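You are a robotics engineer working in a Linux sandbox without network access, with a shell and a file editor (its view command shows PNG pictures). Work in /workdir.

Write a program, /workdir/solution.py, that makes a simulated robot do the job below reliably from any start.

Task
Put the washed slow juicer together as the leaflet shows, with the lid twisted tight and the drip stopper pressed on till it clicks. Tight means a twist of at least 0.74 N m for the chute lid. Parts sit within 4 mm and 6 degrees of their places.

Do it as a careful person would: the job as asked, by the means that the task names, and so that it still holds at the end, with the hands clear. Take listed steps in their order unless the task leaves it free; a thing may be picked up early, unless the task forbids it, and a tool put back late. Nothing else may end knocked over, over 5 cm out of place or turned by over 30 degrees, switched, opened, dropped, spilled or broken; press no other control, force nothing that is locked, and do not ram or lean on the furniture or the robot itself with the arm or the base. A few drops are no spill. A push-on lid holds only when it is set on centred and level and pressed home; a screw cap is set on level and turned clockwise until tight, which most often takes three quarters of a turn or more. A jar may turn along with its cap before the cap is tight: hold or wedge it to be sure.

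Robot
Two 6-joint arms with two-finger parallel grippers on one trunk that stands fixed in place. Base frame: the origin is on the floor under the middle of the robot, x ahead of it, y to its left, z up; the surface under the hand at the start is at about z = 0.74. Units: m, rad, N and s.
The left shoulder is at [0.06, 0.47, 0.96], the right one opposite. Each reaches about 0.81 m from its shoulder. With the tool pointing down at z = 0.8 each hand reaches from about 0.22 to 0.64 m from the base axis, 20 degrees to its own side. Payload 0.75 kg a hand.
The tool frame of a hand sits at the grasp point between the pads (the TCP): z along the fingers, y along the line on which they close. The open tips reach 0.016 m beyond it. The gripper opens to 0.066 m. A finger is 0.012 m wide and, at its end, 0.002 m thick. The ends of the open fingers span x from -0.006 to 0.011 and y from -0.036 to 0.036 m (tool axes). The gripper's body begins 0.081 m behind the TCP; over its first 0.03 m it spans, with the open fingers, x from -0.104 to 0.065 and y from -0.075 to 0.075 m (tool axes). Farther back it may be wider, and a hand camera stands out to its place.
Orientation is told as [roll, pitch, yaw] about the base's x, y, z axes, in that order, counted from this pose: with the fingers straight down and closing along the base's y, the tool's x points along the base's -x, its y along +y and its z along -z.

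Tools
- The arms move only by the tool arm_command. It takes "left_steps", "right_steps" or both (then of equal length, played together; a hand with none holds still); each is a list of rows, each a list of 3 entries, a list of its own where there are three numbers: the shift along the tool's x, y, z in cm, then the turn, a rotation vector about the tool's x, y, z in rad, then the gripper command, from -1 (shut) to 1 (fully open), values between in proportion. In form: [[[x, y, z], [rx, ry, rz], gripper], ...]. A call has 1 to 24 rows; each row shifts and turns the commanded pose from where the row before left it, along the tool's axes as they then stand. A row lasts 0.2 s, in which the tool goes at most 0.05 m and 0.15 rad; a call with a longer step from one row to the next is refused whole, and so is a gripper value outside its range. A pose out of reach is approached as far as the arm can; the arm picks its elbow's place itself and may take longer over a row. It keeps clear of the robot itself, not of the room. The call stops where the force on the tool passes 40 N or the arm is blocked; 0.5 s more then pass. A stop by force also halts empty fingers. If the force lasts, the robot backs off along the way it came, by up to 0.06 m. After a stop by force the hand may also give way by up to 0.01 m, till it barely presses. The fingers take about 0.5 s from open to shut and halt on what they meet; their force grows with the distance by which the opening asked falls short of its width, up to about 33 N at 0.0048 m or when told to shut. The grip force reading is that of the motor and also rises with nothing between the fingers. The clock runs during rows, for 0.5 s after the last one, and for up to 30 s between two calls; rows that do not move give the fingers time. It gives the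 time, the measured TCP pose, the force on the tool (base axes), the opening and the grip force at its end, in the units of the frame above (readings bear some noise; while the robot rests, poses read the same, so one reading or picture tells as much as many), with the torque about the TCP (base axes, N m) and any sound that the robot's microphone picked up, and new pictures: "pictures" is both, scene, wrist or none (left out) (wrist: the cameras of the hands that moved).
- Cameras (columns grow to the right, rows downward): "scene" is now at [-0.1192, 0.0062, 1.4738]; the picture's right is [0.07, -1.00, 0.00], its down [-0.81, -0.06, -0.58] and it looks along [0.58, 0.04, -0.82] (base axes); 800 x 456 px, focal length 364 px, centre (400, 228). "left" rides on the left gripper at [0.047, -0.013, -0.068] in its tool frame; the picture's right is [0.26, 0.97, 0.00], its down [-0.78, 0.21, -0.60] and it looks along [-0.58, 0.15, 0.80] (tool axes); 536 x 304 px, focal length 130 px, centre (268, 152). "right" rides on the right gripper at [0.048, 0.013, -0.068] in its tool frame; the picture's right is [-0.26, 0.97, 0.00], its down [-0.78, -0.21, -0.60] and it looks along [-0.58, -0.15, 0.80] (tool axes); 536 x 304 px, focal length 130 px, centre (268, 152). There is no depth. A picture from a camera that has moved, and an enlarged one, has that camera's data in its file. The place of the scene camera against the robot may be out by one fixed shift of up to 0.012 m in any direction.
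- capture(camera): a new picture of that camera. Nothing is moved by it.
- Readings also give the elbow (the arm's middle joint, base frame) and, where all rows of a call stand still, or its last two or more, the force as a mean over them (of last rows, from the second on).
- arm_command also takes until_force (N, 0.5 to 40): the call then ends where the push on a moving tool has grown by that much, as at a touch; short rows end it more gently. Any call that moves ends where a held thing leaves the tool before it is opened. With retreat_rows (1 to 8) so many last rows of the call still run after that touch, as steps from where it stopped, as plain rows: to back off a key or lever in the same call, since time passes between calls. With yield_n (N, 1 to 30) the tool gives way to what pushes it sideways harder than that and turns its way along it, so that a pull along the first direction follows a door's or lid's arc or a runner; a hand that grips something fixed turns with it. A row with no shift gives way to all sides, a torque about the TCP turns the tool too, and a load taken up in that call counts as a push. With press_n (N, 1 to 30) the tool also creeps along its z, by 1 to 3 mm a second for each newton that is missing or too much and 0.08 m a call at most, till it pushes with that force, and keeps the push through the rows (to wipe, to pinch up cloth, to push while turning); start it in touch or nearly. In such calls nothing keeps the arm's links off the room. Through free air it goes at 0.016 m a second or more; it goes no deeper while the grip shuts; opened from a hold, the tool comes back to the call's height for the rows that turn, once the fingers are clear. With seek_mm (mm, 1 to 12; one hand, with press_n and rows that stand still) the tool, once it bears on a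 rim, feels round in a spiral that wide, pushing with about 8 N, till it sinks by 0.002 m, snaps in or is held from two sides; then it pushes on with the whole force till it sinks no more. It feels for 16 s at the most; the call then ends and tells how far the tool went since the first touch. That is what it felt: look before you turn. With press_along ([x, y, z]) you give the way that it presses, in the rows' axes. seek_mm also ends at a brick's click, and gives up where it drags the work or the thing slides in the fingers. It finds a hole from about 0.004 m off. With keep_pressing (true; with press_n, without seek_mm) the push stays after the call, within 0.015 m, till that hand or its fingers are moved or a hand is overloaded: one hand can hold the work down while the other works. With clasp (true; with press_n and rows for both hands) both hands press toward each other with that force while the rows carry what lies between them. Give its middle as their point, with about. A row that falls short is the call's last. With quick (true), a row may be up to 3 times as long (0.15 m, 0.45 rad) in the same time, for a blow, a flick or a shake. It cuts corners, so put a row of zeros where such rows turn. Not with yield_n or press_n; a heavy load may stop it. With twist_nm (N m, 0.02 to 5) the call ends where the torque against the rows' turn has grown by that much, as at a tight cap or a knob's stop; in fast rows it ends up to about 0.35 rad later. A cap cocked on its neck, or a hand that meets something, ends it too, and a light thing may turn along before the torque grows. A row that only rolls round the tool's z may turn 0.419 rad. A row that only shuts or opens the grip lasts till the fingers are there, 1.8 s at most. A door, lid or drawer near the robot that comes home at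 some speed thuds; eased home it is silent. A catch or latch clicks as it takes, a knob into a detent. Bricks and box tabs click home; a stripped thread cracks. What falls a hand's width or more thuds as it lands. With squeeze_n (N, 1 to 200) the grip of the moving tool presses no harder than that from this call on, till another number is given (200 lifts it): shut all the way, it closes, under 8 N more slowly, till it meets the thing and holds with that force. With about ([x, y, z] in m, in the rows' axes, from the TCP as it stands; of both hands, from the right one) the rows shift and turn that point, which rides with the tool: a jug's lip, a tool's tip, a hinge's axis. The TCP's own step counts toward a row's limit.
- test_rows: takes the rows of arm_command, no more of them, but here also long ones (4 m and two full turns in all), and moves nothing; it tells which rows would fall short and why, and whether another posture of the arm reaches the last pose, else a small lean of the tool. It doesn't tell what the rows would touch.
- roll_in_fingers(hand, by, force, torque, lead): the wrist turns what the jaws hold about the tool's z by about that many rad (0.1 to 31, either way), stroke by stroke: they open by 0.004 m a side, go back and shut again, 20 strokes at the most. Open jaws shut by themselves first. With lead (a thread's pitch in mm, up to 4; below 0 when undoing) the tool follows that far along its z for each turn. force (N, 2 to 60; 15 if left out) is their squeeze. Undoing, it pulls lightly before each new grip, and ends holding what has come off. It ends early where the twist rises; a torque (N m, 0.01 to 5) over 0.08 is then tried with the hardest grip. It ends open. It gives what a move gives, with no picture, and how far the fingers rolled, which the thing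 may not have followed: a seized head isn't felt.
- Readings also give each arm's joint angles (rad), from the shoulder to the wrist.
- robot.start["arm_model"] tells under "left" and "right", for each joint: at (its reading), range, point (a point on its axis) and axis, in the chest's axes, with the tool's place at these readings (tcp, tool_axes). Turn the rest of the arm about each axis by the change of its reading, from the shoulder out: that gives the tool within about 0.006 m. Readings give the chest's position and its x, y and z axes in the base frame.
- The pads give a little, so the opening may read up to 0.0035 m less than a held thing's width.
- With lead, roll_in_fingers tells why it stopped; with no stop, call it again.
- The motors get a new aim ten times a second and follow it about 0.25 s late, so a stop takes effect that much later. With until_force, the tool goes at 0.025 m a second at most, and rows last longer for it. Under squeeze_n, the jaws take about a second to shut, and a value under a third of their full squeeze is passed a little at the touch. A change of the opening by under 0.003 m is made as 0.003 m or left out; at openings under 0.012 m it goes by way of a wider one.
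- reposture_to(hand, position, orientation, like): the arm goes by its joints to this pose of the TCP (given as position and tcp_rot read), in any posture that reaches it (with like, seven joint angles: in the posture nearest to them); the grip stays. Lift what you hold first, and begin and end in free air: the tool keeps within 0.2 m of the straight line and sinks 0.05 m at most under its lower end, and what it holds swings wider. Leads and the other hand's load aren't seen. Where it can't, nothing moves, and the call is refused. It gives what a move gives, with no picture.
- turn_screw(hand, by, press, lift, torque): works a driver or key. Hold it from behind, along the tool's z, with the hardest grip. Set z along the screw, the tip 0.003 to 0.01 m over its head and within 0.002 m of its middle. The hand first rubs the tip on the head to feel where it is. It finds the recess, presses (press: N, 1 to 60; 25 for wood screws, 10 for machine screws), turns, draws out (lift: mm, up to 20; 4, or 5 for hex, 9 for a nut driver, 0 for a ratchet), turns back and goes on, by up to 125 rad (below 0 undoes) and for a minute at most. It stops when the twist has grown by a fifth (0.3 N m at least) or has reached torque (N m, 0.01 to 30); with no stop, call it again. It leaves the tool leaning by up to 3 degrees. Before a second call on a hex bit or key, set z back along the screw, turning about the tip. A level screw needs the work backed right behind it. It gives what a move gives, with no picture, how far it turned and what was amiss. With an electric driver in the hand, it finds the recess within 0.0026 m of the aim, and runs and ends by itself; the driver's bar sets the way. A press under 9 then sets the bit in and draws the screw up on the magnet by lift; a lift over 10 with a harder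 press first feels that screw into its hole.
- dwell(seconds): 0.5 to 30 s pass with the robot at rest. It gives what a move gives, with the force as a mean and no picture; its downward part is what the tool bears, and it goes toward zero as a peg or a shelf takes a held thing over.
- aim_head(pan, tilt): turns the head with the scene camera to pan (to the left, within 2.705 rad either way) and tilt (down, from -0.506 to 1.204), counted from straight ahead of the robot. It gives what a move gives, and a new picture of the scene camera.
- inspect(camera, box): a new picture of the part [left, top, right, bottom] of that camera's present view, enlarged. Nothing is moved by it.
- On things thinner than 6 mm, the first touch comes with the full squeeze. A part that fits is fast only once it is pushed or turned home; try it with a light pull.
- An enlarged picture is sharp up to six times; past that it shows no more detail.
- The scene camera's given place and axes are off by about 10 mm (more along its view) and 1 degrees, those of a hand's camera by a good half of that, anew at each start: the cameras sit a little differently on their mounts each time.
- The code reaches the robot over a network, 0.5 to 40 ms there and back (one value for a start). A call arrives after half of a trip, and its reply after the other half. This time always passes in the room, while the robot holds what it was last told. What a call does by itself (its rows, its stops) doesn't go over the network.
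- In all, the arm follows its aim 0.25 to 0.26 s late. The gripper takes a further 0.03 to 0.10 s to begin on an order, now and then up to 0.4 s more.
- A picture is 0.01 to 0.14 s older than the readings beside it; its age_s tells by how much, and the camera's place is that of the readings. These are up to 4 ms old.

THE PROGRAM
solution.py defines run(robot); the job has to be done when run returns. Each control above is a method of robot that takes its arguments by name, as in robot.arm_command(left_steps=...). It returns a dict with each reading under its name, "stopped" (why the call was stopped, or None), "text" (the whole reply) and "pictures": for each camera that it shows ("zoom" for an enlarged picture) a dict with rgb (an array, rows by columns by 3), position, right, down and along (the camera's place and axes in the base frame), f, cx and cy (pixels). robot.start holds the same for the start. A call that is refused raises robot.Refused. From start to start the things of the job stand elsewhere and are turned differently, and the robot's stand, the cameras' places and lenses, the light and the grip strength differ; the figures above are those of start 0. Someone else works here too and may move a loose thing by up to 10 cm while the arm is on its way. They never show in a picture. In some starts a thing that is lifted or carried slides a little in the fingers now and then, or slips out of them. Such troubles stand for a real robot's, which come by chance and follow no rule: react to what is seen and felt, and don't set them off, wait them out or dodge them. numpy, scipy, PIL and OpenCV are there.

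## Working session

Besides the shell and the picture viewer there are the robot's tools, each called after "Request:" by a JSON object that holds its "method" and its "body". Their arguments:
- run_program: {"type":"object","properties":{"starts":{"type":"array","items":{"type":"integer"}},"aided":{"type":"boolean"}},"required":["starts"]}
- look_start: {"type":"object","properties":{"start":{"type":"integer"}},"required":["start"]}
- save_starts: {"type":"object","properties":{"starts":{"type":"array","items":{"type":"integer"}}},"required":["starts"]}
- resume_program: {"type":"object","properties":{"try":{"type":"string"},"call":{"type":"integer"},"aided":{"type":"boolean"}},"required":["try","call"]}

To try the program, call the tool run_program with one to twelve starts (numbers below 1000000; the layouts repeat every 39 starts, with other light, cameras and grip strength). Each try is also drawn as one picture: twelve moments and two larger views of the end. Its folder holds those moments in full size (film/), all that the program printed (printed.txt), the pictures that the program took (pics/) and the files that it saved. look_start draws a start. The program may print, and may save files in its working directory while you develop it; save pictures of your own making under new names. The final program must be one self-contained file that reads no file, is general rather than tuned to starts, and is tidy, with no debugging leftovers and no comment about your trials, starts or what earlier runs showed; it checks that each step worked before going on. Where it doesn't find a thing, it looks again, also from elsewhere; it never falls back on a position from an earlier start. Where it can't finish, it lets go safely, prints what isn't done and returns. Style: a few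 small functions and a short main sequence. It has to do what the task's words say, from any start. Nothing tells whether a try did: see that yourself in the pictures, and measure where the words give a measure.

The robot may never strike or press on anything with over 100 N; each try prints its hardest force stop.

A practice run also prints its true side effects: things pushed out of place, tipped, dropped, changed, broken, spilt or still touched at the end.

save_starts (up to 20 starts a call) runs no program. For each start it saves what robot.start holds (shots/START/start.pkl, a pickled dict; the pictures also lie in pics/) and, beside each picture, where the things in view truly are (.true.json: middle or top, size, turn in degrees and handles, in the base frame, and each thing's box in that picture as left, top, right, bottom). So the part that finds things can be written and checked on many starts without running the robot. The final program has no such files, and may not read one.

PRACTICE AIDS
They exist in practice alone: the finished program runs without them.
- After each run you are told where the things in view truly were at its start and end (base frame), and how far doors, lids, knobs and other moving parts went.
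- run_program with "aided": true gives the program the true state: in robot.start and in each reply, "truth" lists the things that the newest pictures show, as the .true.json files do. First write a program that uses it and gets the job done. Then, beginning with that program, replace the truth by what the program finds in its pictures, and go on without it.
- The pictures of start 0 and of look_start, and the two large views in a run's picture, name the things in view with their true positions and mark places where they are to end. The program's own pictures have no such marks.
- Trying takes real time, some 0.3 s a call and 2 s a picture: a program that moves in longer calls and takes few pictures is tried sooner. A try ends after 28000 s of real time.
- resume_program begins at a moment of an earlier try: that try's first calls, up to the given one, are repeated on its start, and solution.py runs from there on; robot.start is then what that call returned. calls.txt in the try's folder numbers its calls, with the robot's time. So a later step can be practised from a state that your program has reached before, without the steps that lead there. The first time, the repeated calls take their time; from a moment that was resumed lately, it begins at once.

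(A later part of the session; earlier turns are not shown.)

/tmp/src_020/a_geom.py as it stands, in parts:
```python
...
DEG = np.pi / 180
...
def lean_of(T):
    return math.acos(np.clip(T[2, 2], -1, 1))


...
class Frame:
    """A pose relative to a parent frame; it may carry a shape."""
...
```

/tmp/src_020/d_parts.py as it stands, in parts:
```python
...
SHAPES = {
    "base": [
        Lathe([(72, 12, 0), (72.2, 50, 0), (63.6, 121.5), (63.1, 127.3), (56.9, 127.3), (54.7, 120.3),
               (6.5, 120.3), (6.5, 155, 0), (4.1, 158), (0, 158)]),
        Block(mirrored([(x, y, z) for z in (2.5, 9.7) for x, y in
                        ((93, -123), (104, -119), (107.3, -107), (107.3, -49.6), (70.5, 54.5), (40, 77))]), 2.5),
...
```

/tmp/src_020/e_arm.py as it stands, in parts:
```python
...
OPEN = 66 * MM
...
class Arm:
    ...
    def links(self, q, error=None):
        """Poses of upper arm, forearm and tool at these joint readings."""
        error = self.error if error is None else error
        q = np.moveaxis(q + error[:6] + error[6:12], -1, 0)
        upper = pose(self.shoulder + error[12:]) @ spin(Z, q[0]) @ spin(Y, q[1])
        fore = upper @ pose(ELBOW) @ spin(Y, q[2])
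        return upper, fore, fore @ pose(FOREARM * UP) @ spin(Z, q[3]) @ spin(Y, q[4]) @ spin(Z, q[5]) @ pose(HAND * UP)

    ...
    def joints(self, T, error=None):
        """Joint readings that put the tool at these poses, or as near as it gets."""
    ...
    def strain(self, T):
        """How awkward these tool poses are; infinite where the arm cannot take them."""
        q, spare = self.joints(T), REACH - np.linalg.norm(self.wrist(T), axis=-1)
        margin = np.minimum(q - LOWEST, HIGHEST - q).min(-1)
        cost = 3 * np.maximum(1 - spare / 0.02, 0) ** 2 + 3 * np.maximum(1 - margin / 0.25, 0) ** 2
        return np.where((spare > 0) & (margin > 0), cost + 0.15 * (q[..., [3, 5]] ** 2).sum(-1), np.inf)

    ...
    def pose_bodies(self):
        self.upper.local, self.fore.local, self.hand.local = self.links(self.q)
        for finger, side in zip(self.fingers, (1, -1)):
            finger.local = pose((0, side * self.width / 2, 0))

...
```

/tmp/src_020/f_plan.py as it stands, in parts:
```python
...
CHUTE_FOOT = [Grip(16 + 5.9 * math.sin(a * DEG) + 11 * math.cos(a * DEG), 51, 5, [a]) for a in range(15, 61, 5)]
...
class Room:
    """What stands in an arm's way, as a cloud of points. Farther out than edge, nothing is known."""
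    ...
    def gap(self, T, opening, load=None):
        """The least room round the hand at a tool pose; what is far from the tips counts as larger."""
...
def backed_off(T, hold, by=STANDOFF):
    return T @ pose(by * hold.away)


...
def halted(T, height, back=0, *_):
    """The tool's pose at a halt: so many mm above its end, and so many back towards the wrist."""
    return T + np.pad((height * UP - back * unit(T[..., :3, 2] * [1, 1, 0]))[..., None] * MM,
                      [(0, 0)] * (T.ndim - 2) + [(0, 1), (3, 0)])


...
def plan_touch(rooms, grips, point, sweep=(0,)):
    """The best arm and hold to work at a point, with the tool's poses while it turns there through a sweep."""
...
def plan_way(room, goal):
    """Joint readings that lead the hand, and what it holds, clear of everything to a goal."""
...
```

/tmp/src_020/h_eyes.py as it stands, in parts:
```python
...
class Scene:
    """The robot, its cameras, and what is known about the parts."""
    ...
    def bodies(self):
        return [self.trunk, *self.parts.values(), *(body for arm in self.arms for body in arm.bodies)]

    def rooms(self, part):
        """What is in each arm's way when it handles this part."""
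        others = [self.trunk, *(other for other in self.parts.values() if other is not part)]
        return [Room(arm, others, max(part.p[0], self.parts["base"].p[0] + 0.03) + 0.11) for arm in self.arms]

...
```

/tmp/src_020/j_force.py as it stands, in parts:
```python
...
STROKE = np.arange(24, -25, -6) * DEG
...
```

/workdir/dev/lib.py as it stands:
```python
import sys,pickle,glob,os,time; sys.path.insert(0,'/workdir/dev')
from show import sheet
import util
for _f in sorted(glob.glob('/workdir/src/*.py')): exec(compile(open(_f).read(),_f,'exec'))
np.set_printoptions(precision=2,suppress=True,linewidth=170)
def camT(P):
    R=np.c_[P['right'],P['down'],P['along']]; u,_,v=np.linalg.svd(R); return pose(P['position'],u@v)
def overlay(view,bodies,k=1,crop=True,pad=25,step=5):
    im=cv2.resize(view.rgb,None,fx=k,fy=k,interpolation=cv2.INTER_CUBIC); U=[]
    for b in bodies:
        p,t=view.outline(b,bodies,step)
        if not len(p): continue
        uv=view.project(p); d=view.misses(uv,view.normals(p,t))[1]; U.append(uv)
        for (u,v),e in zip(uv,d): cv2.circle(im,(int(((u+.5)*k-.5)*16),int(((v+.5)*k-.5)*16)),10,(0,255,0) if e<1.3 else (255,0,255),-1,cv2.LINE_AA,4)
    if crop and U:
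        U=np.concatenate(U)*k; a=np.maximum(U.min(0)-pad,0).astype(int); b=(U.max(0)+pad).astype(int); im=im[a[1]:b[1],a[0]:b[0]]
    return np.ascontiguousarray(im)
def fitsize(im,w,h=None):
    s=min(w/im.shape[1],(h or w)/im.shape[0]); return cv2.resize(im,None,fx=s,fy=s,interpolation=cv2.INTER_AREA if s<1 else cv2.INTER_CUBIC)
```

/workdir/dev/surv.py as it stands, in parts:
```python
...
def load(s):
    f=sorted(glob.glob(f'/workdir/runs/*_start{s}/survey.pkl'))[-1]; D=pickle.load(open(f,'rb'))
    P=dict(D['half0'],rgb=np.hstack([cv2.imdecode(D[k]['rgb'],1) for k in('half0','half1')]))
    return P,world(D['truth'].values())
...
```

View /workdir/view/l7.png

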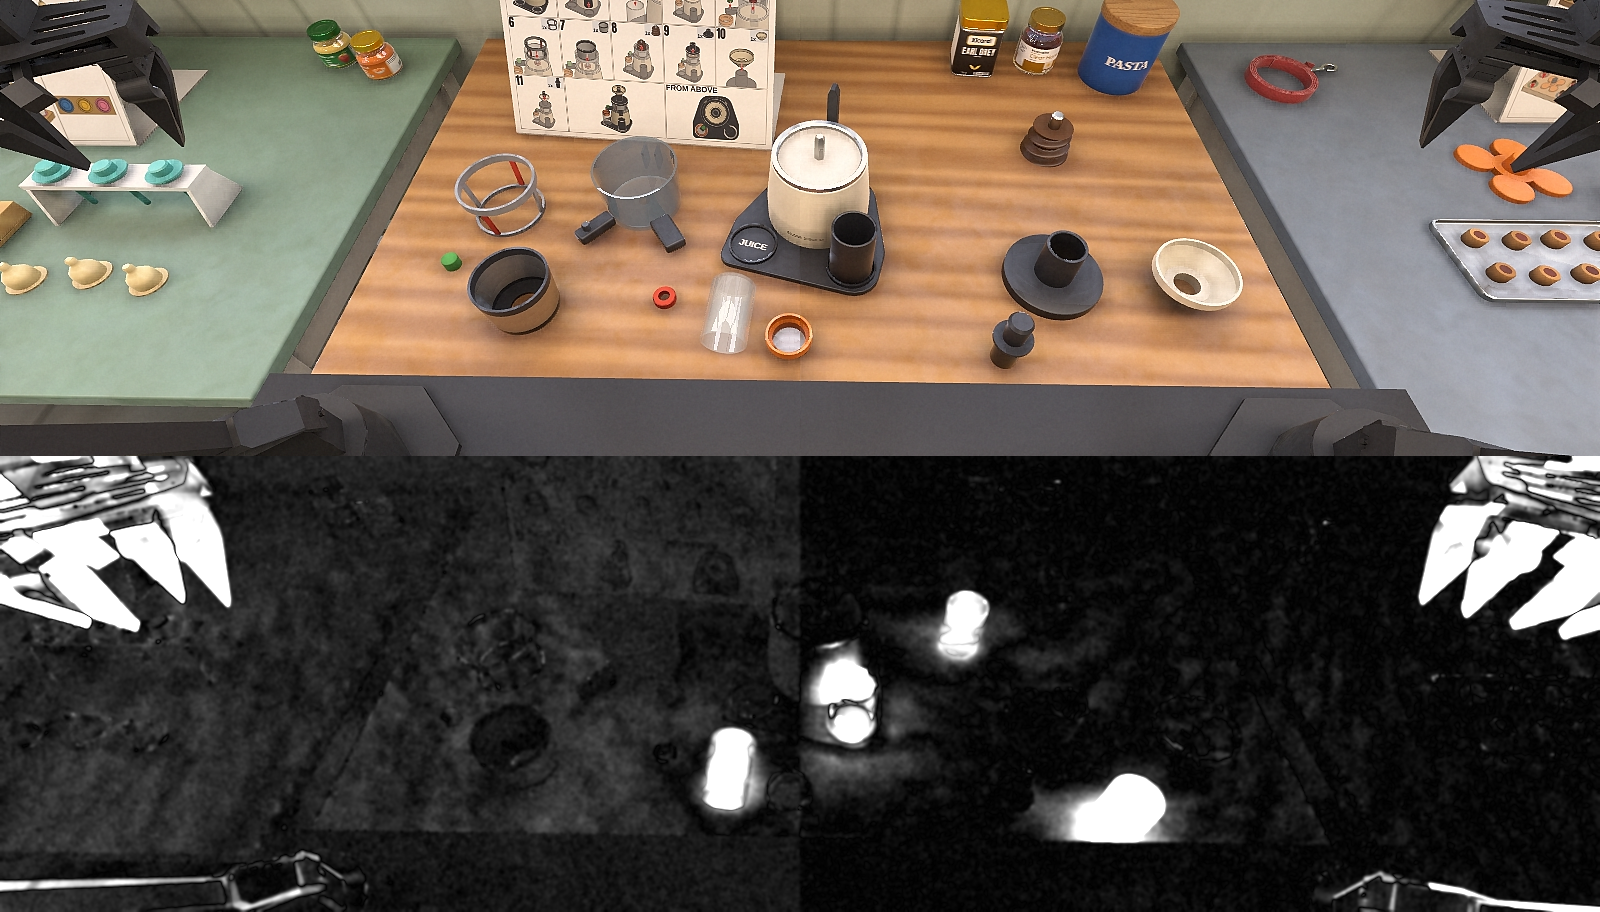

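```bash
cd /workdir; for d in runs/01[4-9]_* runs/020_*; do [ -f $d/log.txt ] || continue; n=$(grep -n "! arm_command.*held thing left" $d/log.txt | cut -d: -f1); for k in $n; do echo "== $d"; sed -n "$((k-4)),$((k+14))p" $d/log.txt | grep -E "pick_up|line_up|lose|left the tool;|take_stock|true" | grep -v "TROUBLE\|  base " | cut -c1-150 | head -7; done; done; ls runs | sed 's/_start.*//' | sort | uniq -c | tr '\n' ' '
```

```text
== runs/017_start1
248 282s       seal 491.2 -11.3 z187.3 t0.6 y-138 | true 503 -25 z188..199 t1 y-158
248 282s - line_up seal (56, 6, 4) misfit [ 4.5 61.8  0.6] 1.1s
249 285s    ! arm_command stopped in row 5 (left hand): the held thing left the tool; the commanded pose is now the measured one
251 285s       seal 495.8 -15.8 z171.3 t4.7 y-138 | true 486 -3 z126..136 t180 y-127
251 285s - lose seal 0.0s
258 294s       seal 494.6 -15.7 z126.8 t0.3 y-90 | true 486 -3 z126..136 t180 y-127
259 294s       seal 494.5 -10.1 z158.4 t10.1 y-138 | true 486 -3 z126..136 t180 y-127
== runs/017_start3
189 230s       seal 294.4 338.8 z-0.0 t0.0 y-0 | true 293 335 z0..10 t0 y17
193 235s    ! arm_command stopped in row 2 (left hand): the held thing left the tool; the commanded pose is now the measured one
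199 241s - find stopper False False | true 226 318 z0..18 t0 y-163 0.4s
200 241s       drum 481.8 38.7 z121.5 t0.1 y-93 | true 482 35 z120..200 t0 y-93
200 241s - take_stock seal misfit [ 358.1 -125.5    0. ] | true 294 336 z0..10 t0 y19 | base base 469.5 41.8 z0.0 t0.0 y-94 true 467 38 z0..182 t0 y-9
203 256s       seal 294.6 339.1 z-0.1 t0.0 y0 | true 294 336 z0..10 t0 y19
== runs/017_start7
243 282s       seal 336.6 181.3 z-0.0 t0.0 y-0 | true 333 215 z0..10 t0 y74
249 288s    ! arm_command stopped in row 1 (left hand): the held thing left the tool; the commanded pose is now the measured one
256 295s       drum 472.5 -23.7 z121.6 t0.1 y-106 | true 473 12 z120..200 t0 y-105
256 295s - take_stock seal misfit [ 252.5 -125.5    0. ] | true 332 215 z0..10 t0 y75 | base base 460.3 -18.5 z0.0 t0.0 y-106 true 459 18 z0..182 t0 y
259 309s       seal 336.2 181.6 z-0.0 t0.0 y-0 | true 332 215 z0..10 t0 y75
== runs/017_start8
307 340s       stopper 253.8 115.8 z-0.1 t0.0 y0 | true 259 121 z0..18 t0 y-50
311 346s    ! arm_command stopped in row 2 (left hand): the held thing left the tool; the commanded pose is now the measured one
318 353s       drum 501.7 14.2 z121.2 t0.0 y-90 | true 508 21 z120..200 t0 y-90
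318 353s - take_stock stopper misfit [ 189.8 -146.3    0. ] | true 260 120 z0..18 t0 y-48 | base base 488.9 17.0 z0.0 t0.0 y-90 true 494 23 z0..182 t0
321 359s       stopper 254.8 114.8 z-0.1 t0.0 y0 | true 260 120 z0..18 t0 y-48
== runs/018_start4
39 71s       drum 632.9 318.9 z0.4 t0.0 y135 | true 616 315 z0..80 t0 y-88
42 76s    ! arm_command stopped in row 4 (left hand): the held thing left the tool; the commanded pose is now the measured one
43 77s - lose drum 0.0s
50 85s       drum 612.4 307.3 z0.0 t0.0 y-88 | true 612 315 z0..80 t0 y-87
50 85s - find drum True drum 612.4 307.3 z0.0 t0.0 y-88 | true 612 315 z0..80 t0 y-87 10.3s
51 85s - take_stock drum misfit [ 260.  -121.3    1.2] | true 612 315 z0..80 t0 y-87 | base base 551.9 53.9 z0.0 t0.0 y-89 true 554 61 z0..182 t0 y-88
== runs/020_start4
394 455s       basket 393.3 338.2 z42.2 t0.1 y-0 | true 393 343 z42..110 t0 y80
394 455s - pick_up  3.6s
395 459s    ! arm_command stopped in row 7 (left hand): the held thing left the tool; the commanded pose is now the measured one
396 460s - lose basket 0.0s
402 466s       basket 574.9 292.4 z-0.0 t0.0 y0 | true 575 299 z0..68 t0 y87
402 466s - find basket True basket 574.9 292.4 z-0.0 t0.0 y0 | true 575 299 z0..68 t0 y87 0.9s
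403 466s       drum 563.8 52.8 z121.3 t0.0 y-89 | true 568 61 z120..200 t0 y-88
== runs/020_start4
663 832s    ! arm_command stops so far: 3, the hardest at 40 N | stopped in row 4 (left hand): the held thing left the tool; the commanded pose is now
664 833s - lose lid 0.0s
670 840s       lid 575.5 53.9 z189.7 t0.0 y-88 | true 578 61 z190..265 t0 y-141
671 840s       drum 564.3 51.6 z121.2 t0.1 y-89 | true 568 59 z120..200 t0 y-88
== runs/020_start7
85 123s       beaker 531.5 -236.5 z35.3 t0.2 y0 | true 535 -199 z35..120 t0 y-75
85 123s - pick_up  3.2s
87 133s    ! arm_command stopped in row 16 (right hand): the held thing left the tool; the commanded pose is now the measured one
88 134s - lose beaker 0.0s
94 147s       beaker 416.7 67.6 z13.2 t1.9 y-106 | true 298 124 z-11..69 t90 y-95
96 147s       beaker 391.3 61.1 z15.7 t35.8 y-106 | true 298 124 z-11..69 t90 y-95
97 147s - take_stock beaker misfit [ 3.8  3.5 35.8] | true 298 124 z-11..69 t90 y-95 | base base 459.3 -17.9 z0.0 t0.0 y-106 true 459 18 z0..182 t0 y-
      1 002       1 003       1 004       2 005       3 006       1 007       2 008       5 009       1 010       1 011       1 012       1 013       1 014       1 015      10 016       6 017      10 018      10 019      10 020 
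```

```bash
cd /workdir; sed -i 's/| *cut.*//' /dev/null; awk '/STATE basket/{f=1} f' runs/020_start4/log.txt | grep -v "stops so far: [0-9], the hardest at 40 N$" | grep -E "STATE|PLAN|TROUBLE|stopped|take_stock|line_up|DONE|turn_lid|grasp|bear" | cut -c1-190 | head -90
```

```text
380 436s STATE basket {'arm_command': '171:674s', 'aim_head': '1:4s', 'inspectscene': '134:353s', 'inspectleft': '62:102s', 'inspectright': '12:25s'} cpu 213 mem 216720
383 436s - take_stock basket misfit [ 336.3 -125.5    0. ] | true 393 343 z0..68 t0 y80 | base base 550.8 54.1 z0.0 t0.0 y-89 true 554 61 z0..182 t0 y-88 1.9s
383 436s PLAN basket left lean 34 flip 0 pinch 1 cost 10.2 drop 20 4.4s
391 454s - grasp w2.4 g29.3 0.0s
395 459s    ! arm_command stopped in row 7 (left hand): the held thing left the tool; the commanded pose is now the measured one
395 459s TROUBLE in set_down Stopped the left arm was stopped: stopped in row 7 (left hand): the held thing left the tool; the commanded pose is now the measured one
403 466s - take_stock basket misfit [ 237.3 -125.5    0. ] | true 575 299 z0..68 t0 y87 | base base 550.8 54.2 z0.0 t0.0 y-89 true 554 61 z0..182 t0 y-88 3.0s
403 466s PLAN basket left lean 34 flip 0 pinch 1 cost 9.8 drop 20 4.7s
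411 483s - grasp w2.8 g28.7 0.0s
422 498s - line_up basket (88, 0, 3) misfit [ 0.9 89.4  0.3] 5.0s
425 502s - line_up basket (45, 0, 1.8) misfit [ 1.  43.3  0.1] 2.3s
438 520s - take_stock basket misfit [1.5 0.8 0.2] | true 577 63 z126..194 t0 y102 | base base 550.8 54.1 z0.0 t0.0 y-89 true 554 61 z0..182 t0 y-88 2.1s
438 520s DONE basket [1.5 0.8 0.2] | true 577 63 z126..194 t0 y102
438 520s STATE auger {'arm_command': '197:801s', 'aim_head': '1:4s', 'inspectscene': '155:402s', 'inspectleft': '73:118s', 'inspectright': '12:25s'} cpu 250 mem 216720
441 520s - take_stock auger misfit [ 359.7 -134.5    0. ] | true 736 -261 z0..76 t0 y-142 | base base 550.8 54.1 z0.0 t0.0 y-89 true 554 61 z0..182 t0 y-88 2.1s
441 520s PLAN auger right lean 60 flip 0 pinch 0 cost 5.8 drop 0 0.7s
449 535s - grasp w17.1 g28.9 0.0s
458 545s - line_up auger (78, 0, 4) misfit [ 1.  76.5  0.7] 4.7s
461 549s - line_up auger (46, 0, 2) misfit [ 1.6 44.4  0.1] 2.5s
476 564s - line_up auger (29, 0, 1.3) misfit [ 0.3 26.8  0.1] 8.1s
493 586s - take_stock auger misfit [1.3 1.4 0.5] | true 579 62 z136..212 t0 y-146 | base base 550.8 54.1 z0.0 t0.0 y-89 true 554 61 z0..182 t0 y-88 2.2s
493 586s DONE auger [1.3 1.4 0.5] | true 579 62 z136..212 t0 y-146
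493 586s STATE lid {'arm_command': '224:922s', 'aim_head': '1:4s', 'inspectscene': '172:439s', 'inspectleft': '73:118s', 'inspectright': '23:40s'} cpu 281 mem 218088
496 586s - take_stock lid misfit [ 223.7 -188.3    0. ] | true 582 -161 z0..75 t0 y-98 | base base 550.8 54.1 z0.0 t0.0 y-89 true 554 61 z0..182 t0 y-88 2.1s
496 586s PLAN lid right lean 60 flip 0 pinch 0 cost 4.6 drop 0 0.6s
504 602s - grasp w50.0 g29.2 0.0s
511 612s - line_up lid (36, 0, 5) misfit [ 1.3 24.3  1.5] 2.3s
518 619s - line_up lid (17, 0, 1.3) misfit [ 0.4 16.3  0.9] 4.8s
533 638s - take_stock lid misfit [0.5 1.3 0.1] | true 578 62 z190..265 t0 y-139 | base base 550.8 54.1 z0.0 t0.0 y-89 true 554 61 z0..182 t0 y-88 2.0s
545 664s    ! arm_command stops so far: 1, the hardest at 40 N | stopped in row 8 (left hand): the force on the tool passed its limit at 40 N (the readings are from after the stop); the comm
551 671s - take_stock lid misfit [15.   9.1  9.9] | true 580 43 z179..287 t11 y-133 | base base 550.9 53.9 z0.0 t0.0 y-89 true 554 61 z0..182 t0 y-88 2.0s
551 671s PLAN lid left lean 55 flip 0 pinch 0 cost 2.1 drop 0 0.1s
562 690s - grasp w49.0 g28.7 0.0s
568 695s - line_up lid (36, 0, 5) misfit [ 1.9 36.8  0.3] 2.4s
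571 699s - line_up lid (17, 0, 1.3) misfit [ 1.2 16.1  0.1] 1.5s
584 714s - take_stock lid misfit [0.5 1.3 0. ] | true 579 61 z190..265 t0 y-144 | base base 550.8 53.9 z0.0 t0.0 y-89 true 554 61 z0..182 t0 y-88 1.9s
593 734s    ! arm_command stops so far: 2, the hardest at 40 N | stopped in row 5 (left hand): the force on the tool passed its limit at 40 N (the readings are from after the stop); the comm
599 741s - take_stock lid misfit [7.2 4.2 3.7] | true 579 61 z190..265 t0 y-140 | base base 550.9 53.8 z0.0 t0.0 y-89 true 554 61 z0..182 t0 y-88 2.1s
599 741s PLAN lid left lean 45 flip 0 pinch 0 cost 1.6 drop 0 0.1s
610 758s - grasp w48.6 g28.7 0.0s
616 763s - line_up lid (36, 0, 5) misfit [ 1.  35.9  0.2] 2.1s
619 766s - line_up lid (17, 0, 1.3) misfit [ 1.2 16.9  0.4] 2.5s
636 786s - take_stock lid misfit [0.4 1.2 0.1] | true 578 61 z190..265 t0 y-141 | base base 550.8 53.8 z0.0 t0.0 y-89 true 554 61 z0..182 t0 y-88 1.8s
645 805s    ! arm_command stops so far: 3, the hardest at 40 N | stopped in row 5 (left hand): the force on the tool passed its limit at 40 N (the readings are from after the stop); the comm
651 812s - take_stock lid misfit [8.  4.7 4.2] | true 579 61 z190..265 t0 y-140 | base base 550.9 53.7 z0.0 t0.0 y-89 true 554 61 z0..182 t0 y-88 1.9s
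651 812s PLAN lid left lean 50 flip 0 pinch 0 cost 1.7 drop 0 0.1s
662 830s - grasp w48.6 g29.2 0.0s
663 832s    ! arm_command stops so far: 3, the hardest at 40 N | stopped in row 4 (left hand): the held thing left the tool; the commanded pose is now the measured one
663 832s TROUBLE in pick_up Stopped the left arm was stopped: stopped in row 4 (left hand): the held thing left the tool; the commanded pose is now the measured one
671 840s - take_stock lid misfit [0.1 1.5 0. ] | true 578 61 z190..265 t0 y-141 | base base 550.9 53.7 z0.0 t0.0 y-89 true 554 61 z0..182 t0 y-88 2.3s
680 860s   bear 7 F [-5.1  5.2  7.2] M [-0.03, -0.28, 0.03] dz 0.4
681 861s - grasp w49.3 g29.3 0.0s
682 863s   bear 22 F [-8.   8.6 23.9] M [0.36, -0.57, -0.02] dz 0.3
685 869s - turn_lid False 0.2s
692 878s   bear 7 F [-1.6  1.6  8.8] M [0.32, -0.12, -0.06] dz 1.1
693 879s - grasp w50.0 g28.6 0.0s
694 881s   bear 22 F [ 8.2 -7.8 30.2] M [0.8, -0.07, 0.09] dz 0.8
697 887s - turn_lid False 0.2s
701 894s   bear 7 F [ 7.1 -6.8 10.5] M [0.35, -0.12, 0.08] dz 1.2
702 895s - grasp w48.6 g29.0 0.0s
703 897s   bear 22 F [-7.5  7.3 22.5] M [0.65, -0.76, 0.1] dz 1.1
704 898s    ! arm_command stops so far: 3, the hardest at 40 N | stopped in row 4 (left hand): the torque grew by the amount asked; the commanded pose is now the measured one
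706 900s - turn_lid True 0.1s
714 907s   bear 7 F [ 2.7 -4.  12.1] M [0.2, 0.01, 0.06] dz 1.3
715 908s - grasp w48.6 g29.5 0.0s
716 910s   bear 22 F [-3.8  4.4 23.1] M [0.52, -0.63, 0.07] dz 1.3
717 911s    ! arm_command stops so far: 3, the hardest at 40 N | stopped in row 4 (left hand): the torque grew by the amount asked; the commanded pose is now the measured one
719 914s - turn_lid True 0.1s
725 921s - take_stock lid misfit [ 0.5 -0.4  0.1] | true 578 62 z188..263 t0 y126 | base base 551.0 53.7 z0.0 t0.0 y-89 true 554 61 z0..182 t0 y-88 1.9s
725 921s DONE lid [ 0.5 -0.4  0.1] | true 578 62 z188..263 t0 y126
725 921s STATE hopper {'arm_command': '344:1821s', 'aim_head': '1:4s', 'inspectscene': '242:618s', 'inspectleft': '107:213s', 'inspectright': '31:50s'} cpu 412 mem 218532
728 921s - take_stock hopper misfit [ 423.2 -249.8    0. ] | true 522 -357 z0..46 t0 y-68 | base base 551.0 53.8 z0.0 t0.0 y-89 true 554 61 z0..182 t0 y-88 1.6s
728 921s PLAN hopper right lean 65 flip 0 pinch 1 cost 6.4 drop 0 0.3s
737 935s - grasp w4.6 g28.7 0.0s
747 946s TROUBLE in line_up Trouble the hopper is not seen in the fingers
763 969s - take_stock hopper misfit [ 266.7 -248.9    0.6] | true 335 169 z0..46 t0 y-117 | base base 551.0 53.8 z0.0 t0.0 y-89 true 554 61 z0..182 t0 y-88 1.5s
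763 969s PLAN hopper left lean 45 flip 0 pinch 1 cost 3.9 drop 0 0.1s
770 979s - grasp w3.2 g28.9 0.0s
776 987s - line_up hopper (32, 0, 5) misfit [ 3.  22.   1.4] 1.9s
783 994s - line_up hopper (18, 0, 1.3) misfit [ 0.5 17.5  0.3] 4.1s
810 1017s - line_up hopper (18, 0, 1.3) misfit [ 0.9 17.9  0.3] 4.9s
823 1032s - take_stock hopper misfit [0.9 1.4 0.2] | true 580 62 z251..297 t0 y147 | base base 551.0 53.7 z0.0 t0.0 y-89 true 554 61 z0..182 t0 y-88 1.5s
823 1032s DONE hopper [0.9 1.4 0.2] | true 580 62 z251..297 t0 y147
823 1032s STATE pusher {'arm_command': '395:2088s', 'aim_head': '1:4s', 'inspectscene': '270:675s', 'inspectleft': '119:229s', 'inspectright': '38:60s'} cpu 449 mem 218532
826 1032s - take_stock pusher misfit [ 329.6 -216.3    0. ] | true 409 -219 z0..92 t0 y-36 | base base 550.9 53.7 z0.0 t0.0 y-89 true 554 61 z0..182 t0 y-88 1.3s
826 1032s PLAN pusher right lean 70 flip 0 pinch 0 cost 9.0 drop 11 0.6s
834 1045s - grasp w26.9 g28.8 0.0s
840 1052s - line_up pusher (92, 22, 6) misfit [21.6 79.2  1.2] 1.6s
847 1058s - line_up pusher (56, 0, 1.8) misfit [ 0.7 55.   0.8] 3.0s
865 1080s - take_stock pusher misfit [0.2 0.2 0.3] | true 581 62 z216..308 t0 y57 | base base 550.9 53.7 z0.0 t0.0 y-89 true 554 61 z0..182 t0 y-88 1.8ssed: couldn't edit /dev/null: not a regular file
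```

```bash
cd /workdir; grep -v "stops so far: [0-9], the hardest at 40 N$" runs/020_start4/log.txt | awk '($1>=533 && $1<=547) || ($1>=584 && $1<=594) || ($1>=671 && $1<=680)' | cut -c1-200; ls runs/020_start4/fit5[34]*
```

```text
533 638s   fit base:0.70 drum:0.61 | base [ 0. -0.  0. -0.  0. -0.] drum [ 0.3  0.2  0.  -0.2  0.1 -0.1] 0.5s
533 638s       base 550.8 54.1 z0.0 t0.0 y-89 | true 554 61 z0..182 t0 y-88
533 638s       drum 564.0 52.5 z121.3 t0.2 y-89 | true 568 60 z120..200 t0 y-88
533 638s - take_stock lid misfit [0.5 1.3 0.1] | true 578 62 z190..265 t0 y-139 | base base 550.8 54.1 z0.0 t0.0 y-89 true 554 61 z0..182 t0 y-88 2.0s
533 638s - plan_touch left lean 40 cost 1.5 0.2s
536 649s   fit lid:0.94 base:0.72 stop:0.32 cage:0.29 drum:0.30 bask:0.32 | hand [-0.5  0.4  0.2 -0.  -0.1 -0. ] lid [ 1.7  0.2  2.4  0.2  4.  -0. ] 1.6s
536 649s       lid 575.4 49.8 z192.0 t3.9 y-89 | true 578 57 z186..274 t4 y-137
538 649s   fit lid:0.95 base:0.74 stop:0.29 cage:0.28 drum:0.32 bask:0.32 | hand [ 0.1 -0.   0.   0.  -0.  -0. ] lid [-0.1 -0.   0.1  0.1  0.   0. ] 1.5s
538 649s       lid 575.3 49.8 z192.1 t4.0 y-89 | true 578 57 z186..274 t4 y-137
539 655s   glide l x1 miss [-12.7 -10.7 -29.2] 3.8deg F [-13.9  19.8  20.5] Mz -0.2 w64.0
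541 655s   fit lid:0.95 drum:0.21 stop:0.18 cage:0.11 base:0.51 bask:0.15 | hand [ 0.1 -0.1 -0.2  0.  -0.  -0. ] lid [ 3.4  1.3  2.4 -1.1  2.7 -0. ] 1.6s
541 655s       lid 577.4 44.5 z194.3 t6.8 y-89 | true 580 52 z184..280 t7 y-136
542 660s   glide l x1 miss [ -8.2  -2.6 -39.7] 5.0deg F [-19.5  25.3  24.2] Mz -0.14 w63.7
544 660s   fit lid:0.91 cage:0.16 drum:0.08 bask:0.16 stop:0.00 base:0.15 | hand [-0.1 -0.1 -0.6  0.   0.  -0.1] lid [ 9.1  2.5  4.3 -0.7  3.1 -0. ] 1.4s
544 660s       lid 580.7 33.1 z197.4 t9.9 y-89 | true 584 41 z182..287 t10 y-136
545 664s    ! arm_command stops so far: 1, the hardest at 40 N | stopped in row 8 (left hand): the force on the tool passed its limit at 40 N (the readings are from after the stop); the commanded pose
545 664s   glide l x1 miss [  3.1 -13.4 -48.9] 5.1deg F [ 1.4 -2.3  1.1] Mz -0.1 w65.5
547 667s   glide l x1 miss [ 1.6 -1.2  4. ] 0.4deg F [10.9 -9.7  2.3] Mz -0.13 w65.5
584 714s   fit base:0.72 drum:0.65 | base [ 0.  -0.1  0.  -0.   0.  -0. ] drum [ 0.3  0.2  0.  -0.2 -0.  -0. ] 0.5s
584 714s       base 550.8 53.9 z0.0 t0.0 y-89 | true 554 61 z0..182 t0 y-88
584 714s       drum 564.9 51.4 z121.4 t0.6 y-88 | true 569 59 z120..200 t0 y-88
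584 714s - take_stock lid misfit [0.5 1.3 0. ] | true 579 61 z190..265 t0 y-144 | base base 550.8 53.9 z0.0 t0.0 y-89 true 554 61 z0..182 t0 y-88 1.9s
584 714s - plan_touch left lean 40 cost 1.5 0.2s
587 724s   fit lid:0.94 base:0.73 stop:0.13 cage:0.21 drum:0.26 bask:0.28 f:0.20 | hand [-0.1  0.3  0.4 -0.  -0.1  0. ] lid [ 2.8  0.1  1.4 -0.4  1.9 -0. ] 1.3s
587 724s       lid 577.2 49.8 z191.1 t2.0 y-88 | true 579 57 z189..269 t2 y-142
589 724s   fit lid:0.93 base:0.72 stop:0.16 cage:0.21 drum:0.25 bask:0.26 f:0.15 | hand [ 0.1  0.2  0.  -0.  -0.1  0. ] lid [-0.  -0.1 -0.1  0.  -0.1  0. ] 1.2s
589 724s       lid 577.1 49.9 z191.0 t1.8 y-88 | true 579 58 z189..269 t2 y-142
590 729s   glide l x1 miss [-11.6 -11.2 -28.9] 4.0deg F [-15.   18.9  19.8] Mz -0.16 w64.4
592 729s   fit lid:0.94 drum:0.21 stop:0.24 cage:0.16 base:0.23 bask:0.12 | hand [-0.1 -0.4 -0.2  0.1 -0.  -0. ] lid [ 3.9  1.5  1.6 -0.7  1.7 -0. ] 1.5s
592 729s       lid 579.2 44.9 z192.5 t3.7 y-88 | true 581 53 z188..273 t4 y-140
593 734s    ! arm_command stops so far: 2, the hardest at 40 N | stopped in row 5 (left hand): the force on the tool passed its limit at 40 N (the readings are from after the stop); the commanded pose
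593 734s   glide l x1 miss [-13.7 -14.2 -42.5] 5.4deg F [ 5.8 -4.7  4.4] Mz -0.12 w65.1
671 840s   fit base:0.70 drum:0.64 | base [-0. -0.  0. -0. -0.  0.] drum [-0.2 -0.3 -0.1  0.2 -0.  -1. ] 0.4s
671 840s       base 550.9 53.7 z0.0 t0.0 y-89 | true 554 61 z0..182 t0 y-88
671 840s       drum 564.3 51.6 z121.2 t0.1 y-89 | true 568 59 z120..200 t0 y-88
671 840s - take_stock lid misfit [0.1 1.5 0. ] | true 578 61 z190..265 t0 y-141 | base base 550.9 53.7 z0.0 t0.0 y-89 true 554 61 z0..182 t0 y-88 2.3s
671 840s - plan_touch left lean 40 cost 1.5 0.1s
674 850s   fit cage:0.29 base:0.77 drum:0.49 bask:0.21 lid:0.90 stop:0.76 | hand [-0.7  0.2 -0.5  0.  -0.1  0.1] lid [ 0.4 -0.2  0.2  0.1  0.1  0. ] 1.6s
674 850s       lid 575.3 53.4 z189.8 t0.2 y-88 | true 578 61 z190..265 t0 y-141
676 850s   fit cage:0.29 base:0.74 drum:0.51 bask:0.16 lid:0.90 stop:0.73 | hand [ 1.  -0.2  0.7  0.1  0.1  0. ] lid [ 0.1 -0.3  0.3 -0.  -0.  -0. ] 1.7s
676 850s       lid 575.0 53.3 z190.1 t0.1 y-88 | true 578 61 z190..265 t0 y-141
677 857s   glide l x1 miss [1.7 3.4 3.2] 0.2deg F [-11.6  10.   -1.4] Mz 0.1 w65.8
679 858s   trim l x2 miss [ 0.1 -0.   0.7] 1.2deg F [-4.3  5.3 -2.2] Mz 0.01 w65.8
680 860s   bear 7 F [-5.1  5.2  7.2] M [-0.03, -0.28, 0.03] dz 0.4
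runs/020_start4/fit533.jpg
runs/020_start4/fit536.jpg
runs/020_start4/fit538.jpg
runs/020_start4/fit541.jpg
runs/020_start4/fit544.jpg
```

```bash
cd /workdir; python3 -c "
import cv2,numpy as np
ims=[cv2.imread('runs/020_start4/fit%d.jpg'%n) for n in (536,541,676)]
W=max(i.shape[1] for i in ims); print([i.shape for i in ims])
cv2.imwrite('view/a.png',np.vstack([np.pad(i,((0,0),(0,W-i.shape[1]),(0,0))) for i in ims]))"; awk '/^(534|535|539|677|672|673) /{f=1} /^(536|540|674|678) /{f=0} f' runs/020_start4/raw.txt | grep -E "^[0-9]|left_(pos|tcp|joint|contact)" | cut -c1-120
```

```text
[(456, 1243, 3), (456, 1243, 3), (456, 1243, 3)]
534 arm_command {'left_steps': 19} 
left_position: [0.5633, 0.083, 1.0205]
left_tcp_rot: [0.007, -0.733, -0.199]
left_contact_force: [3.8, -0.1, 15.0]
left_joint angles: [0.771, 0.604, 0.0, 0.981, -0.463, 0.967, 0.724]
535 inspect {'camera': 'left', 'box': [99.39727435745607, 0.0, 432.0387958751027, 188.6623554876205]} 
539 arm_command {'left_steps': 4} 
left_position: [0.5713, 0.0718, 1.0212]
left_tcp_rot: [0.075, -0.729, -0.236]
left_contact_force: [-13.9, 19.8, 20.5]
left_joint angles: [0.789, 0.696, 0.0, 0.813, -0.489, 1.07, 0.695]
672 arm_command {'left_steps': 19} 
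left_position: [0.5498, 0.0657, 0.9904]
left_tcp_rot: [0.03, -0.675, -0.249]
left_contact_force: [8.3, -8.0, 2.5]
left_joint angles: [0.801, 0.649, 0.0, 0.977, -0.438, 0.977, 0.709]
673 inspect {'camera': 'left', 'box': [119.98681000169387, 12.59151485572741, 437.10292258062344, 192.44841452735912]} 
677 arm_command {'left_steps': 4} 
left_position: [0.5762, 0.0592, 0.9642]
left_tcp_rot: [0.014, -0.686, -0.223]
left_contact_force: [-11.6, 10.0, -1.4]
left_joint angles: [0.777, 0.764, 0.0, 0.86, -0.433, 0.962, 0.707]
```

View /workdir/view/a.png

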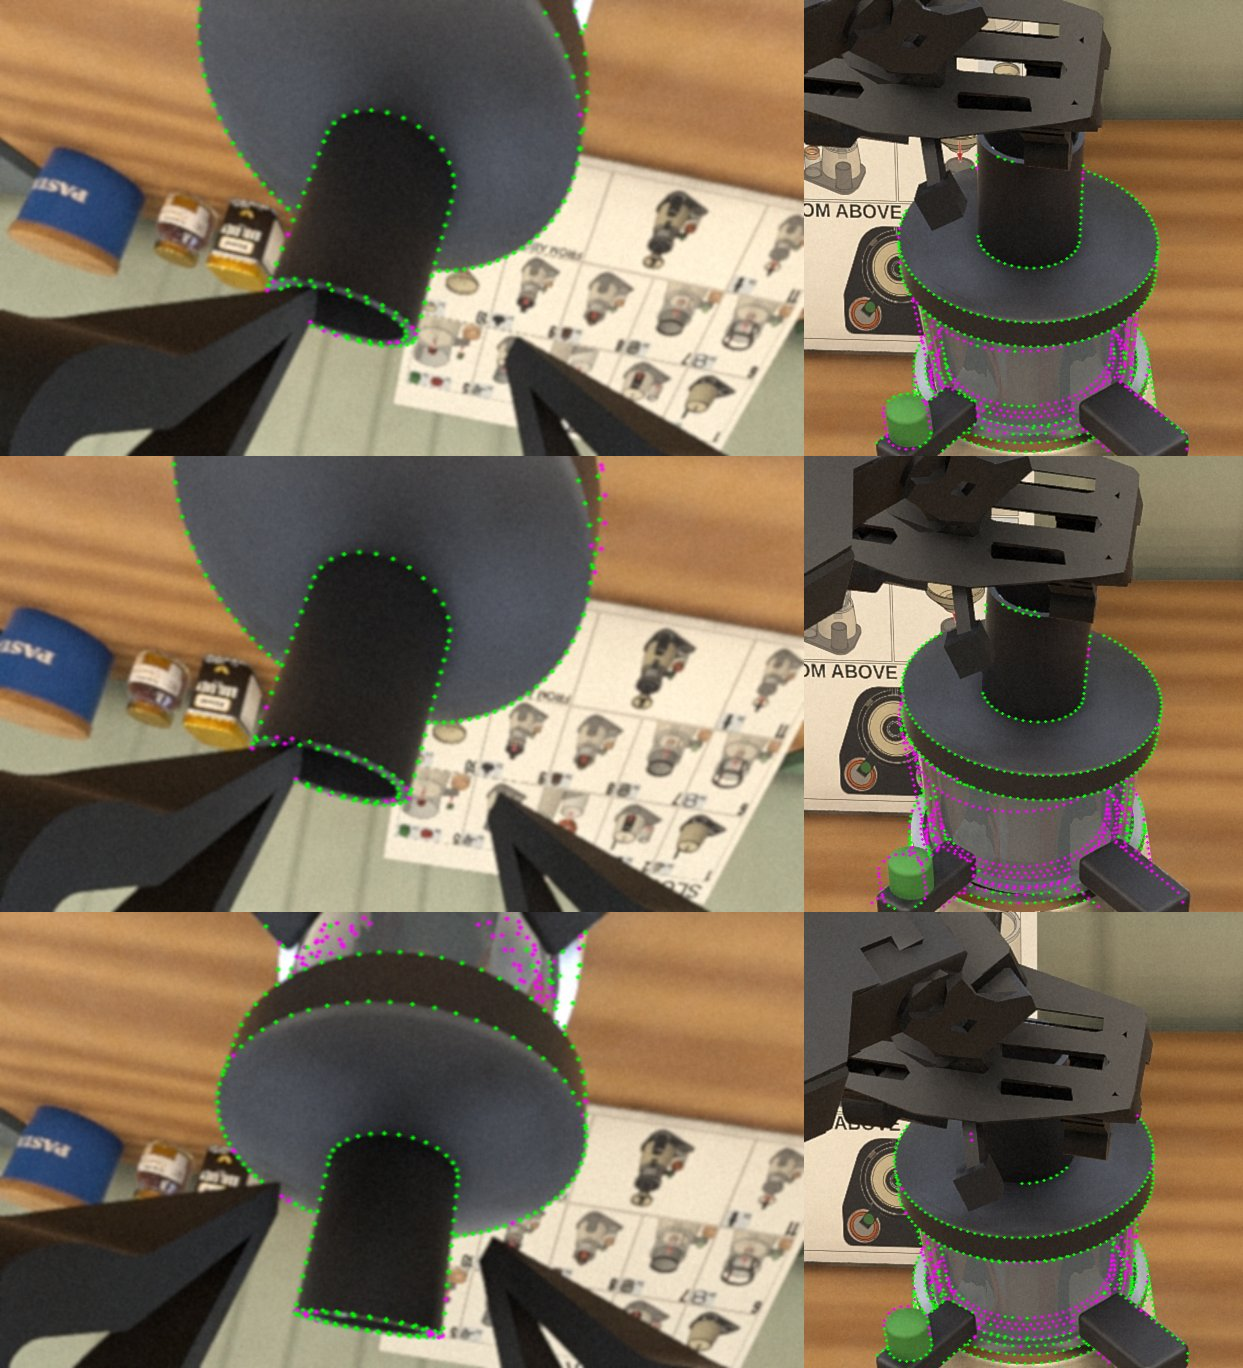

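```bash
cd /workdir/dev; cat > way4.py <<'E'
from picsof import *
import types
st=pickle.load(open('/workdir/shots/0/start.pkl','rb'))
for s in (4,16,19,14,9,11,1,2,5):
    S=pickle.load(open(f'/workdir/runs/020_start{s}/state_hopper.pkl','rb'))
    sc=Scene(types.SimpleNamespace(start=st)); sc.parts={k:Frame(T,shape=SHAPES[k],name=k) for k,T in S['parts'].items()}
    for a,d in zip(sc.arms,S['arms']):
        a.camera.local=d.pop('cam'); vars(a).update(d); a.width=OPEN; a.opening=OPEN; a.pose_bodies()
    lid=sc.parts['lid']; plan=plan_touch(sc.rooms(lid),CHUTE_FOOT,lid.p,STROKE); arm=plan.arm; out=[]
    for by in (0.04,0.06,0.08):
        target=backed_off(halted(plan.take[0],4),plan.hold,by)
        room=Room(arm,[b for b in sc.bodies() if b not in arm.bodies],.8); way=np.r_[[arm.q],plan_way(room,arm.joints(target))]
        Q=np.concatenate([np.linspace(a,b,30) for a,b in zip(way,way[1:])]); Ts=arm.links(Q)[2]
        g=np.array([room.gap(T,OPEN) for T in Ts]); k=g.argmin()
        out.append('by %.2f legs %d min gap %.0f at %.0f mm, end %.0f strain %.1f'%(by,len(way)-1,g[k]*1e3,np.linalg.norm(Ts[k,:3,3]-target[:3,3])*1e3,g[-1]*1e3,arm.strain(target)))
        if s==4: print(np.array([w[:3,3] for w in arm.links(way)[2]])*1e3)
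    print(s,arm.name,'lean %.0f'%(180-lean_of(plan.hold.pose)/DEG),' | '.join(out))
E
export OMP_NUM_THREADS=1 OPENBLAS_NUM_THREADS=1; python3 way4.py
```

```text
[[ 264.07  557.45 1097.53]
 [ 548.94   60.39 1026.38]
 [ 548.94   60.39  996.38]]
[[ 264.07  557.45 1097.53]
 [ 536.37   63.06 1041.7 ]
 [ 536.37   63.06 1011.7 ]]
[[ 264.07  557.45 1097.53]
 [ 523.79   65.73 1027.02]]
4 left lean 40 by 0.04 legs 2 min gap 8 at 22 mm, end 8 strain 0.1 | by 0.06 legs 2 min gap 12 at 7 mm, end 12 strain 0.1 | by 0.08 legs 1 min gap 20 at 561 mm, end 20 strain 0.1
16 left lean 50 by 0.04 legs 3 min gap 8 at 17 mm, end 9 strain 0.2 | by 0.06 legs 2 min gap 14 at 10 mm, end 15 strain 0.2 | by 0.08 legs 1 min gap 20 at 574 mm, end 20 strain 0.2
19 left lean 50 by 0.04 legs 3 min gap 8 at 23 mm, end 9 strain 0.2 | by 0.06 legs 2 min gap 14 at 10 mm, end 15 strain 0.2 | by 0.08 legs 1 min gap 20 at 581 mm, end 20 strain 0.2
14 right lean 30 by 0.04 legs 2 min gap 7 at 20 mm, end 7 strain 0.1 | by 0.06 legs 1 min gap 9 at 0 mm, end 9 strain 0.1 | by 0.08 legs 1 min gap 20 at 550 mm, end 20 strain 0.1
9 right lean 40 by 0.04 legs 1 min gap 8 at 0 mm, end 8 strain 0.1 | by 0.06 legs 1 min gap 12 at 0 mm, end 12 strain 0.1 | by 0.08 legs 1 min gap 20 at 575 mm, end 20 strain 0.1
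11 right lean 40 by 0.04 legs 1 min gap 8 at 0 mm, end 8 strain 0.1 | by 0.06 legs 1 min gap 11 at 0 mm, end 11 strain 0.1 | by 0.08 legs 1 min gap 20 at 592 mm, end 20 strain 0.1
1 right lean 30 by 0.04 legs 2 min gap 7 at 2 mm, end 7 strain 0.1 | by 0.06 legs 1 min gap 9 at 0 mm, end 9 strain 0.1 | by 0.08 legs 1 min gap 20 at 555 mm, end 20 strain 0.1
2 left lean 25 by 0.04 legs 2 min gap 7 at 14 mm, end 7 strain 0.1 | by 0.06 legs 2 min gap 8 at 1 mm, end 8 strain 0.1 | by 0.08 legs 1 min gap 20 at 584 mm, end 20 strain 0.2
5 left lean 15 by 0.04 legs 2 min gap 7 at 20 mm, end 7 strain 0.0 | by 0.06 legs 2 min gap 7 at 0 mm, end 7 strain 0.1 | by 0.08 legs 1 min gap 20 at 530 mm, end 20 strain 0.3
```

```bash
cd /workdir; f(){ grep -v "stops so far: [0-9], the hardest at 40 N$" runs/020_start$1/log.txt | awk -v a=$2 -v b=$3 '($1>=a && $1<=b)' | cut -c1-170; }; echo 16; f 16 690 720 | grep -v "^[0-9]* [0-9]*s       \(base\|drum\)"; echo 14; f 14 589 596; echo 4; f 4 737 748
```

```text
16
690 846s   fit push:0.82 f:0.98 | hand [ 0.1  0.1  0.  -0.   0.   0. ] pusher [-0. -0.  0.  0. -0.  0.] 0.5s
690 846s       pusher 336.0 -272.5 z0.0 t0.0 y0 | true 338 -288 z0..92 t0 y116
691 850s   glide r x1 miss [-0.4  0.2  0.8] 0.5deg F [ 4.5  7.5 -5.7] Mz -0.07 w48.6
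692 851s - grasp w26.6 g33.1 0.0s
693 853s   glide r x1 miss [0.2 0.3 2.9] 0.5deg F [ 4.   6.1 -5.2] Mz -0.04 w26.6
695 853s   fit push:0.72 f:0.96 | hand [-0.4 -0.1  0.3 -0.  -0.2 -0.2] pusher [ 0.6  0.8  0.1  0.2 -0.4 -0. ] 0.5s
695 853s       pusher 336.0 -273.0 z37.5 t0.5 y-0 | true 338 -288 z37..129 t0 y115
695 853s - pick_up  3.5s
699 861s   fit hopp:0.89 push:0.67 lid:0.87 | hand [-0.   2.4  0.  -0.3 -0.1 -0. ] pusher [ 0.2  0.1 -0.1 -0.  -0.   0. ] 1.1s
699 861s       pusher 569.9 33.2 z303.4 t0.8 y121 | true 576 14 z303..396 t1 y-123
699 861s - line_up pusher (92, 22, 6) misfit [23.  87.6  0.8] 1.9s
700 864s   glide r x1 miss [-1.8  1.2 -5.6] 0.5deg F [-11.6 -12.5  -4.3] Mz -0.01 w26.6
702 864s   fit hopp:0.87 push:0.67 lid:0.90 | hand [-0.3 -0.5 -0.   0.  -0.   0.1] pusher [-0.3 -0.1  0.1 -0.2  0.3  0. ] 1.1s
702 864s       pusher 592.8 40.6 z277.8 t0.6 y120 | true 599 22 z278..370 t0 y-124
703 867s   glide r x1 miss [-0.8  0.1 -3.7] 0.4deg F [-5.  -7.9 -1.3] Mz 0.04 w26.6
705 868s   trim r x2 miss [ 0.6 -0.9 -0.9] 0.2deg F [-3.4 -2.6 -1.7] Mz 0.04 w26.6
707 868s   fit hopp:0.87 push:0.63 lid:0.86 | hand [ 0.1  0.2  0.1 -0.   0.  -0. ] pusher [-0.   0.1 -0.1  0.2 -0.1 -0. ] 0.9s
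707 868s       pusher 590.0 42.9 z272.4 t0.3 y121 | true 596 24 z272..365 t1 y-124
707 868s - line_up pusher (56, 0, 1.8) misfit [ 1.2 56.6  0.3] 3.4s
708 872s   glide r x1 miss [ 0.1 -1.2  4.4] 0.7deg F [14.3 15.   3.1] Mz 0.01 w26.6
712 875s   trim r x4 miss [ 0.2 -1.1  3.3] 0.7deg F [ 4.1  5.  -3.2] Mz -0.04 w26.6
713 876s   glide r x1 miss [-0.1 -1.3  3.8] 0.4deg F [12.3 13.7  0.8] Mz -0.03 w26.6
717 879s   trim r x4 miss [-0.1 -0.4  3.4] 0.7deg F [-1.7 -1.3 -5.9] Mz 0.02 w26.6
719 879s   fit hopp:0.47 lid:0.76 | hand [-0.3 -0.8  0.2  0.   0.   0.2] pusher [ 0. -0.  0.  0.  0.  0.] 1.3s
719 879s       pusher 590.8 41.8 z218.6 t0.8 y120 | true 597 23 z218..311 t1 y-124
719 879s   fit hopp:0.47 lid:0.76 | hand [-0.3 -0.8  0.2  0.   0.   0.2] pusher [ 0. -0.  0.  0.  0.  0.] 1.2s
719 879s       pusher 590.8 41.8 z218.6 t0.8 y120 | true 597 23 z218..311 t1 y-124
719 879s TROUBLE in set_down Trouble the pusher is not seen in the fingers
14
589 708s - grasp w2.1 g33.3 0.0s
590 709s   glide r x1 miss [ 0.1 -0.3  4.3] 0.5deg F [ 1.   0.2 -4.5] Mz -0.03 w2.1
592 709s   fit hopp:0.96 f:0.94 f:0.80 | hand [ 0.2  0.4 -0.1 -0.2  0.  -0.2] hopper [ 0.5 -4.7 -0.8  1.  -1.1 -0. ] 0.4s
592 709s       hopper 407.5 -523.9 z35.1 t1.6 y1 | true 420 -521 z34..83 t2 y56
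592 709s - pick_up  3.6s
595 715s   fit hopp:0.93 lid:0.93 base:0.05 f:0.82 | hand [-0.6 -0.3 -0.4 -0.1 -0.2  0.1] hopper [ 0.1  0.6 -0.  -0.   0.1 -0. ] 1.4s
595 715s       hopper 491.0 -16.3 z265.1 t1.5 y-27 | true 494 -12 z263..313 t1 y28
595 715s TROUBLE in line_up Trouble the base is not where it was
4
737 935s - grasp w4.6 g28.7 0.0s
738 937s   glide r x1 miss [-2.2  0.7  5.5] 0.5deg F [ 8.8 -1.7 -5.2] Mz -0.11 w4.2
740 937s   fit hopp:0.84 f:0.63 f:0.62 | hand [ 0.5  0.2 -0.6 -0.   0.3 -0.1] hopper [1.6 1.6 1.4 8.2 0.9 0. ] 0.4s
740 937s       hopper 518.2 -367.0 z35.9 t7.7 y-0 | true 526 -360 z27..90 t8 y-64
740 937s - pick_up  3.3s
743 942s   fit hopp:0.79 lid:0.78 drum:0.00 | hand [-0.1 -0.2 -1.1 -0.   0.2  0.2] hopper [ 0.1 -0.  -0.4 -0.1 -0.1 -0. ] 1.1s
743 942s       hopper 570.1 56.1 z270.9 t1.6 y-52 | true 573 64 z269..318 t2 y-116
744 945s   glide r x1 miss [-0.5 -2.9  8.8] 1.1deg F [-1.1  0.2 -0.8] Mz 0.03 w4.2
745 946s   trim r x1 miss [-0.1 -0.9 -4.8] 0.7deg F [ 4.7  3.6 -2.6] Mz 0.09 w4.2
747 946s   fit hopp:0.53 lid:0.74 | hand [ 2.1 -2.   1.   0.3  0.4 -0.1] hopper [-0.1  0.1 -0.  -0.   0.1 -0. ] 0.7s
747 946s       hopper 576.7 54.1 z283.7 t0.6 y-53 | true 575 59 z272..322 t2 y-116
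747 946s   fit hopp:0.48 lid:0.74 | hand [ 0.6 -0.8 -0.2 -0.   0.2  0.3] hopper [-0.1  0.1 -0.1 -0.   0.1 -0. ] 0.7s
747 946s       hopper 575.8 55.3 z286.0 t0.0 y-53 | true 575 59 z272..322 t2 y-116
747 946s TROUBLE in line_up Trouble the hopper is not seen in the fingers
```

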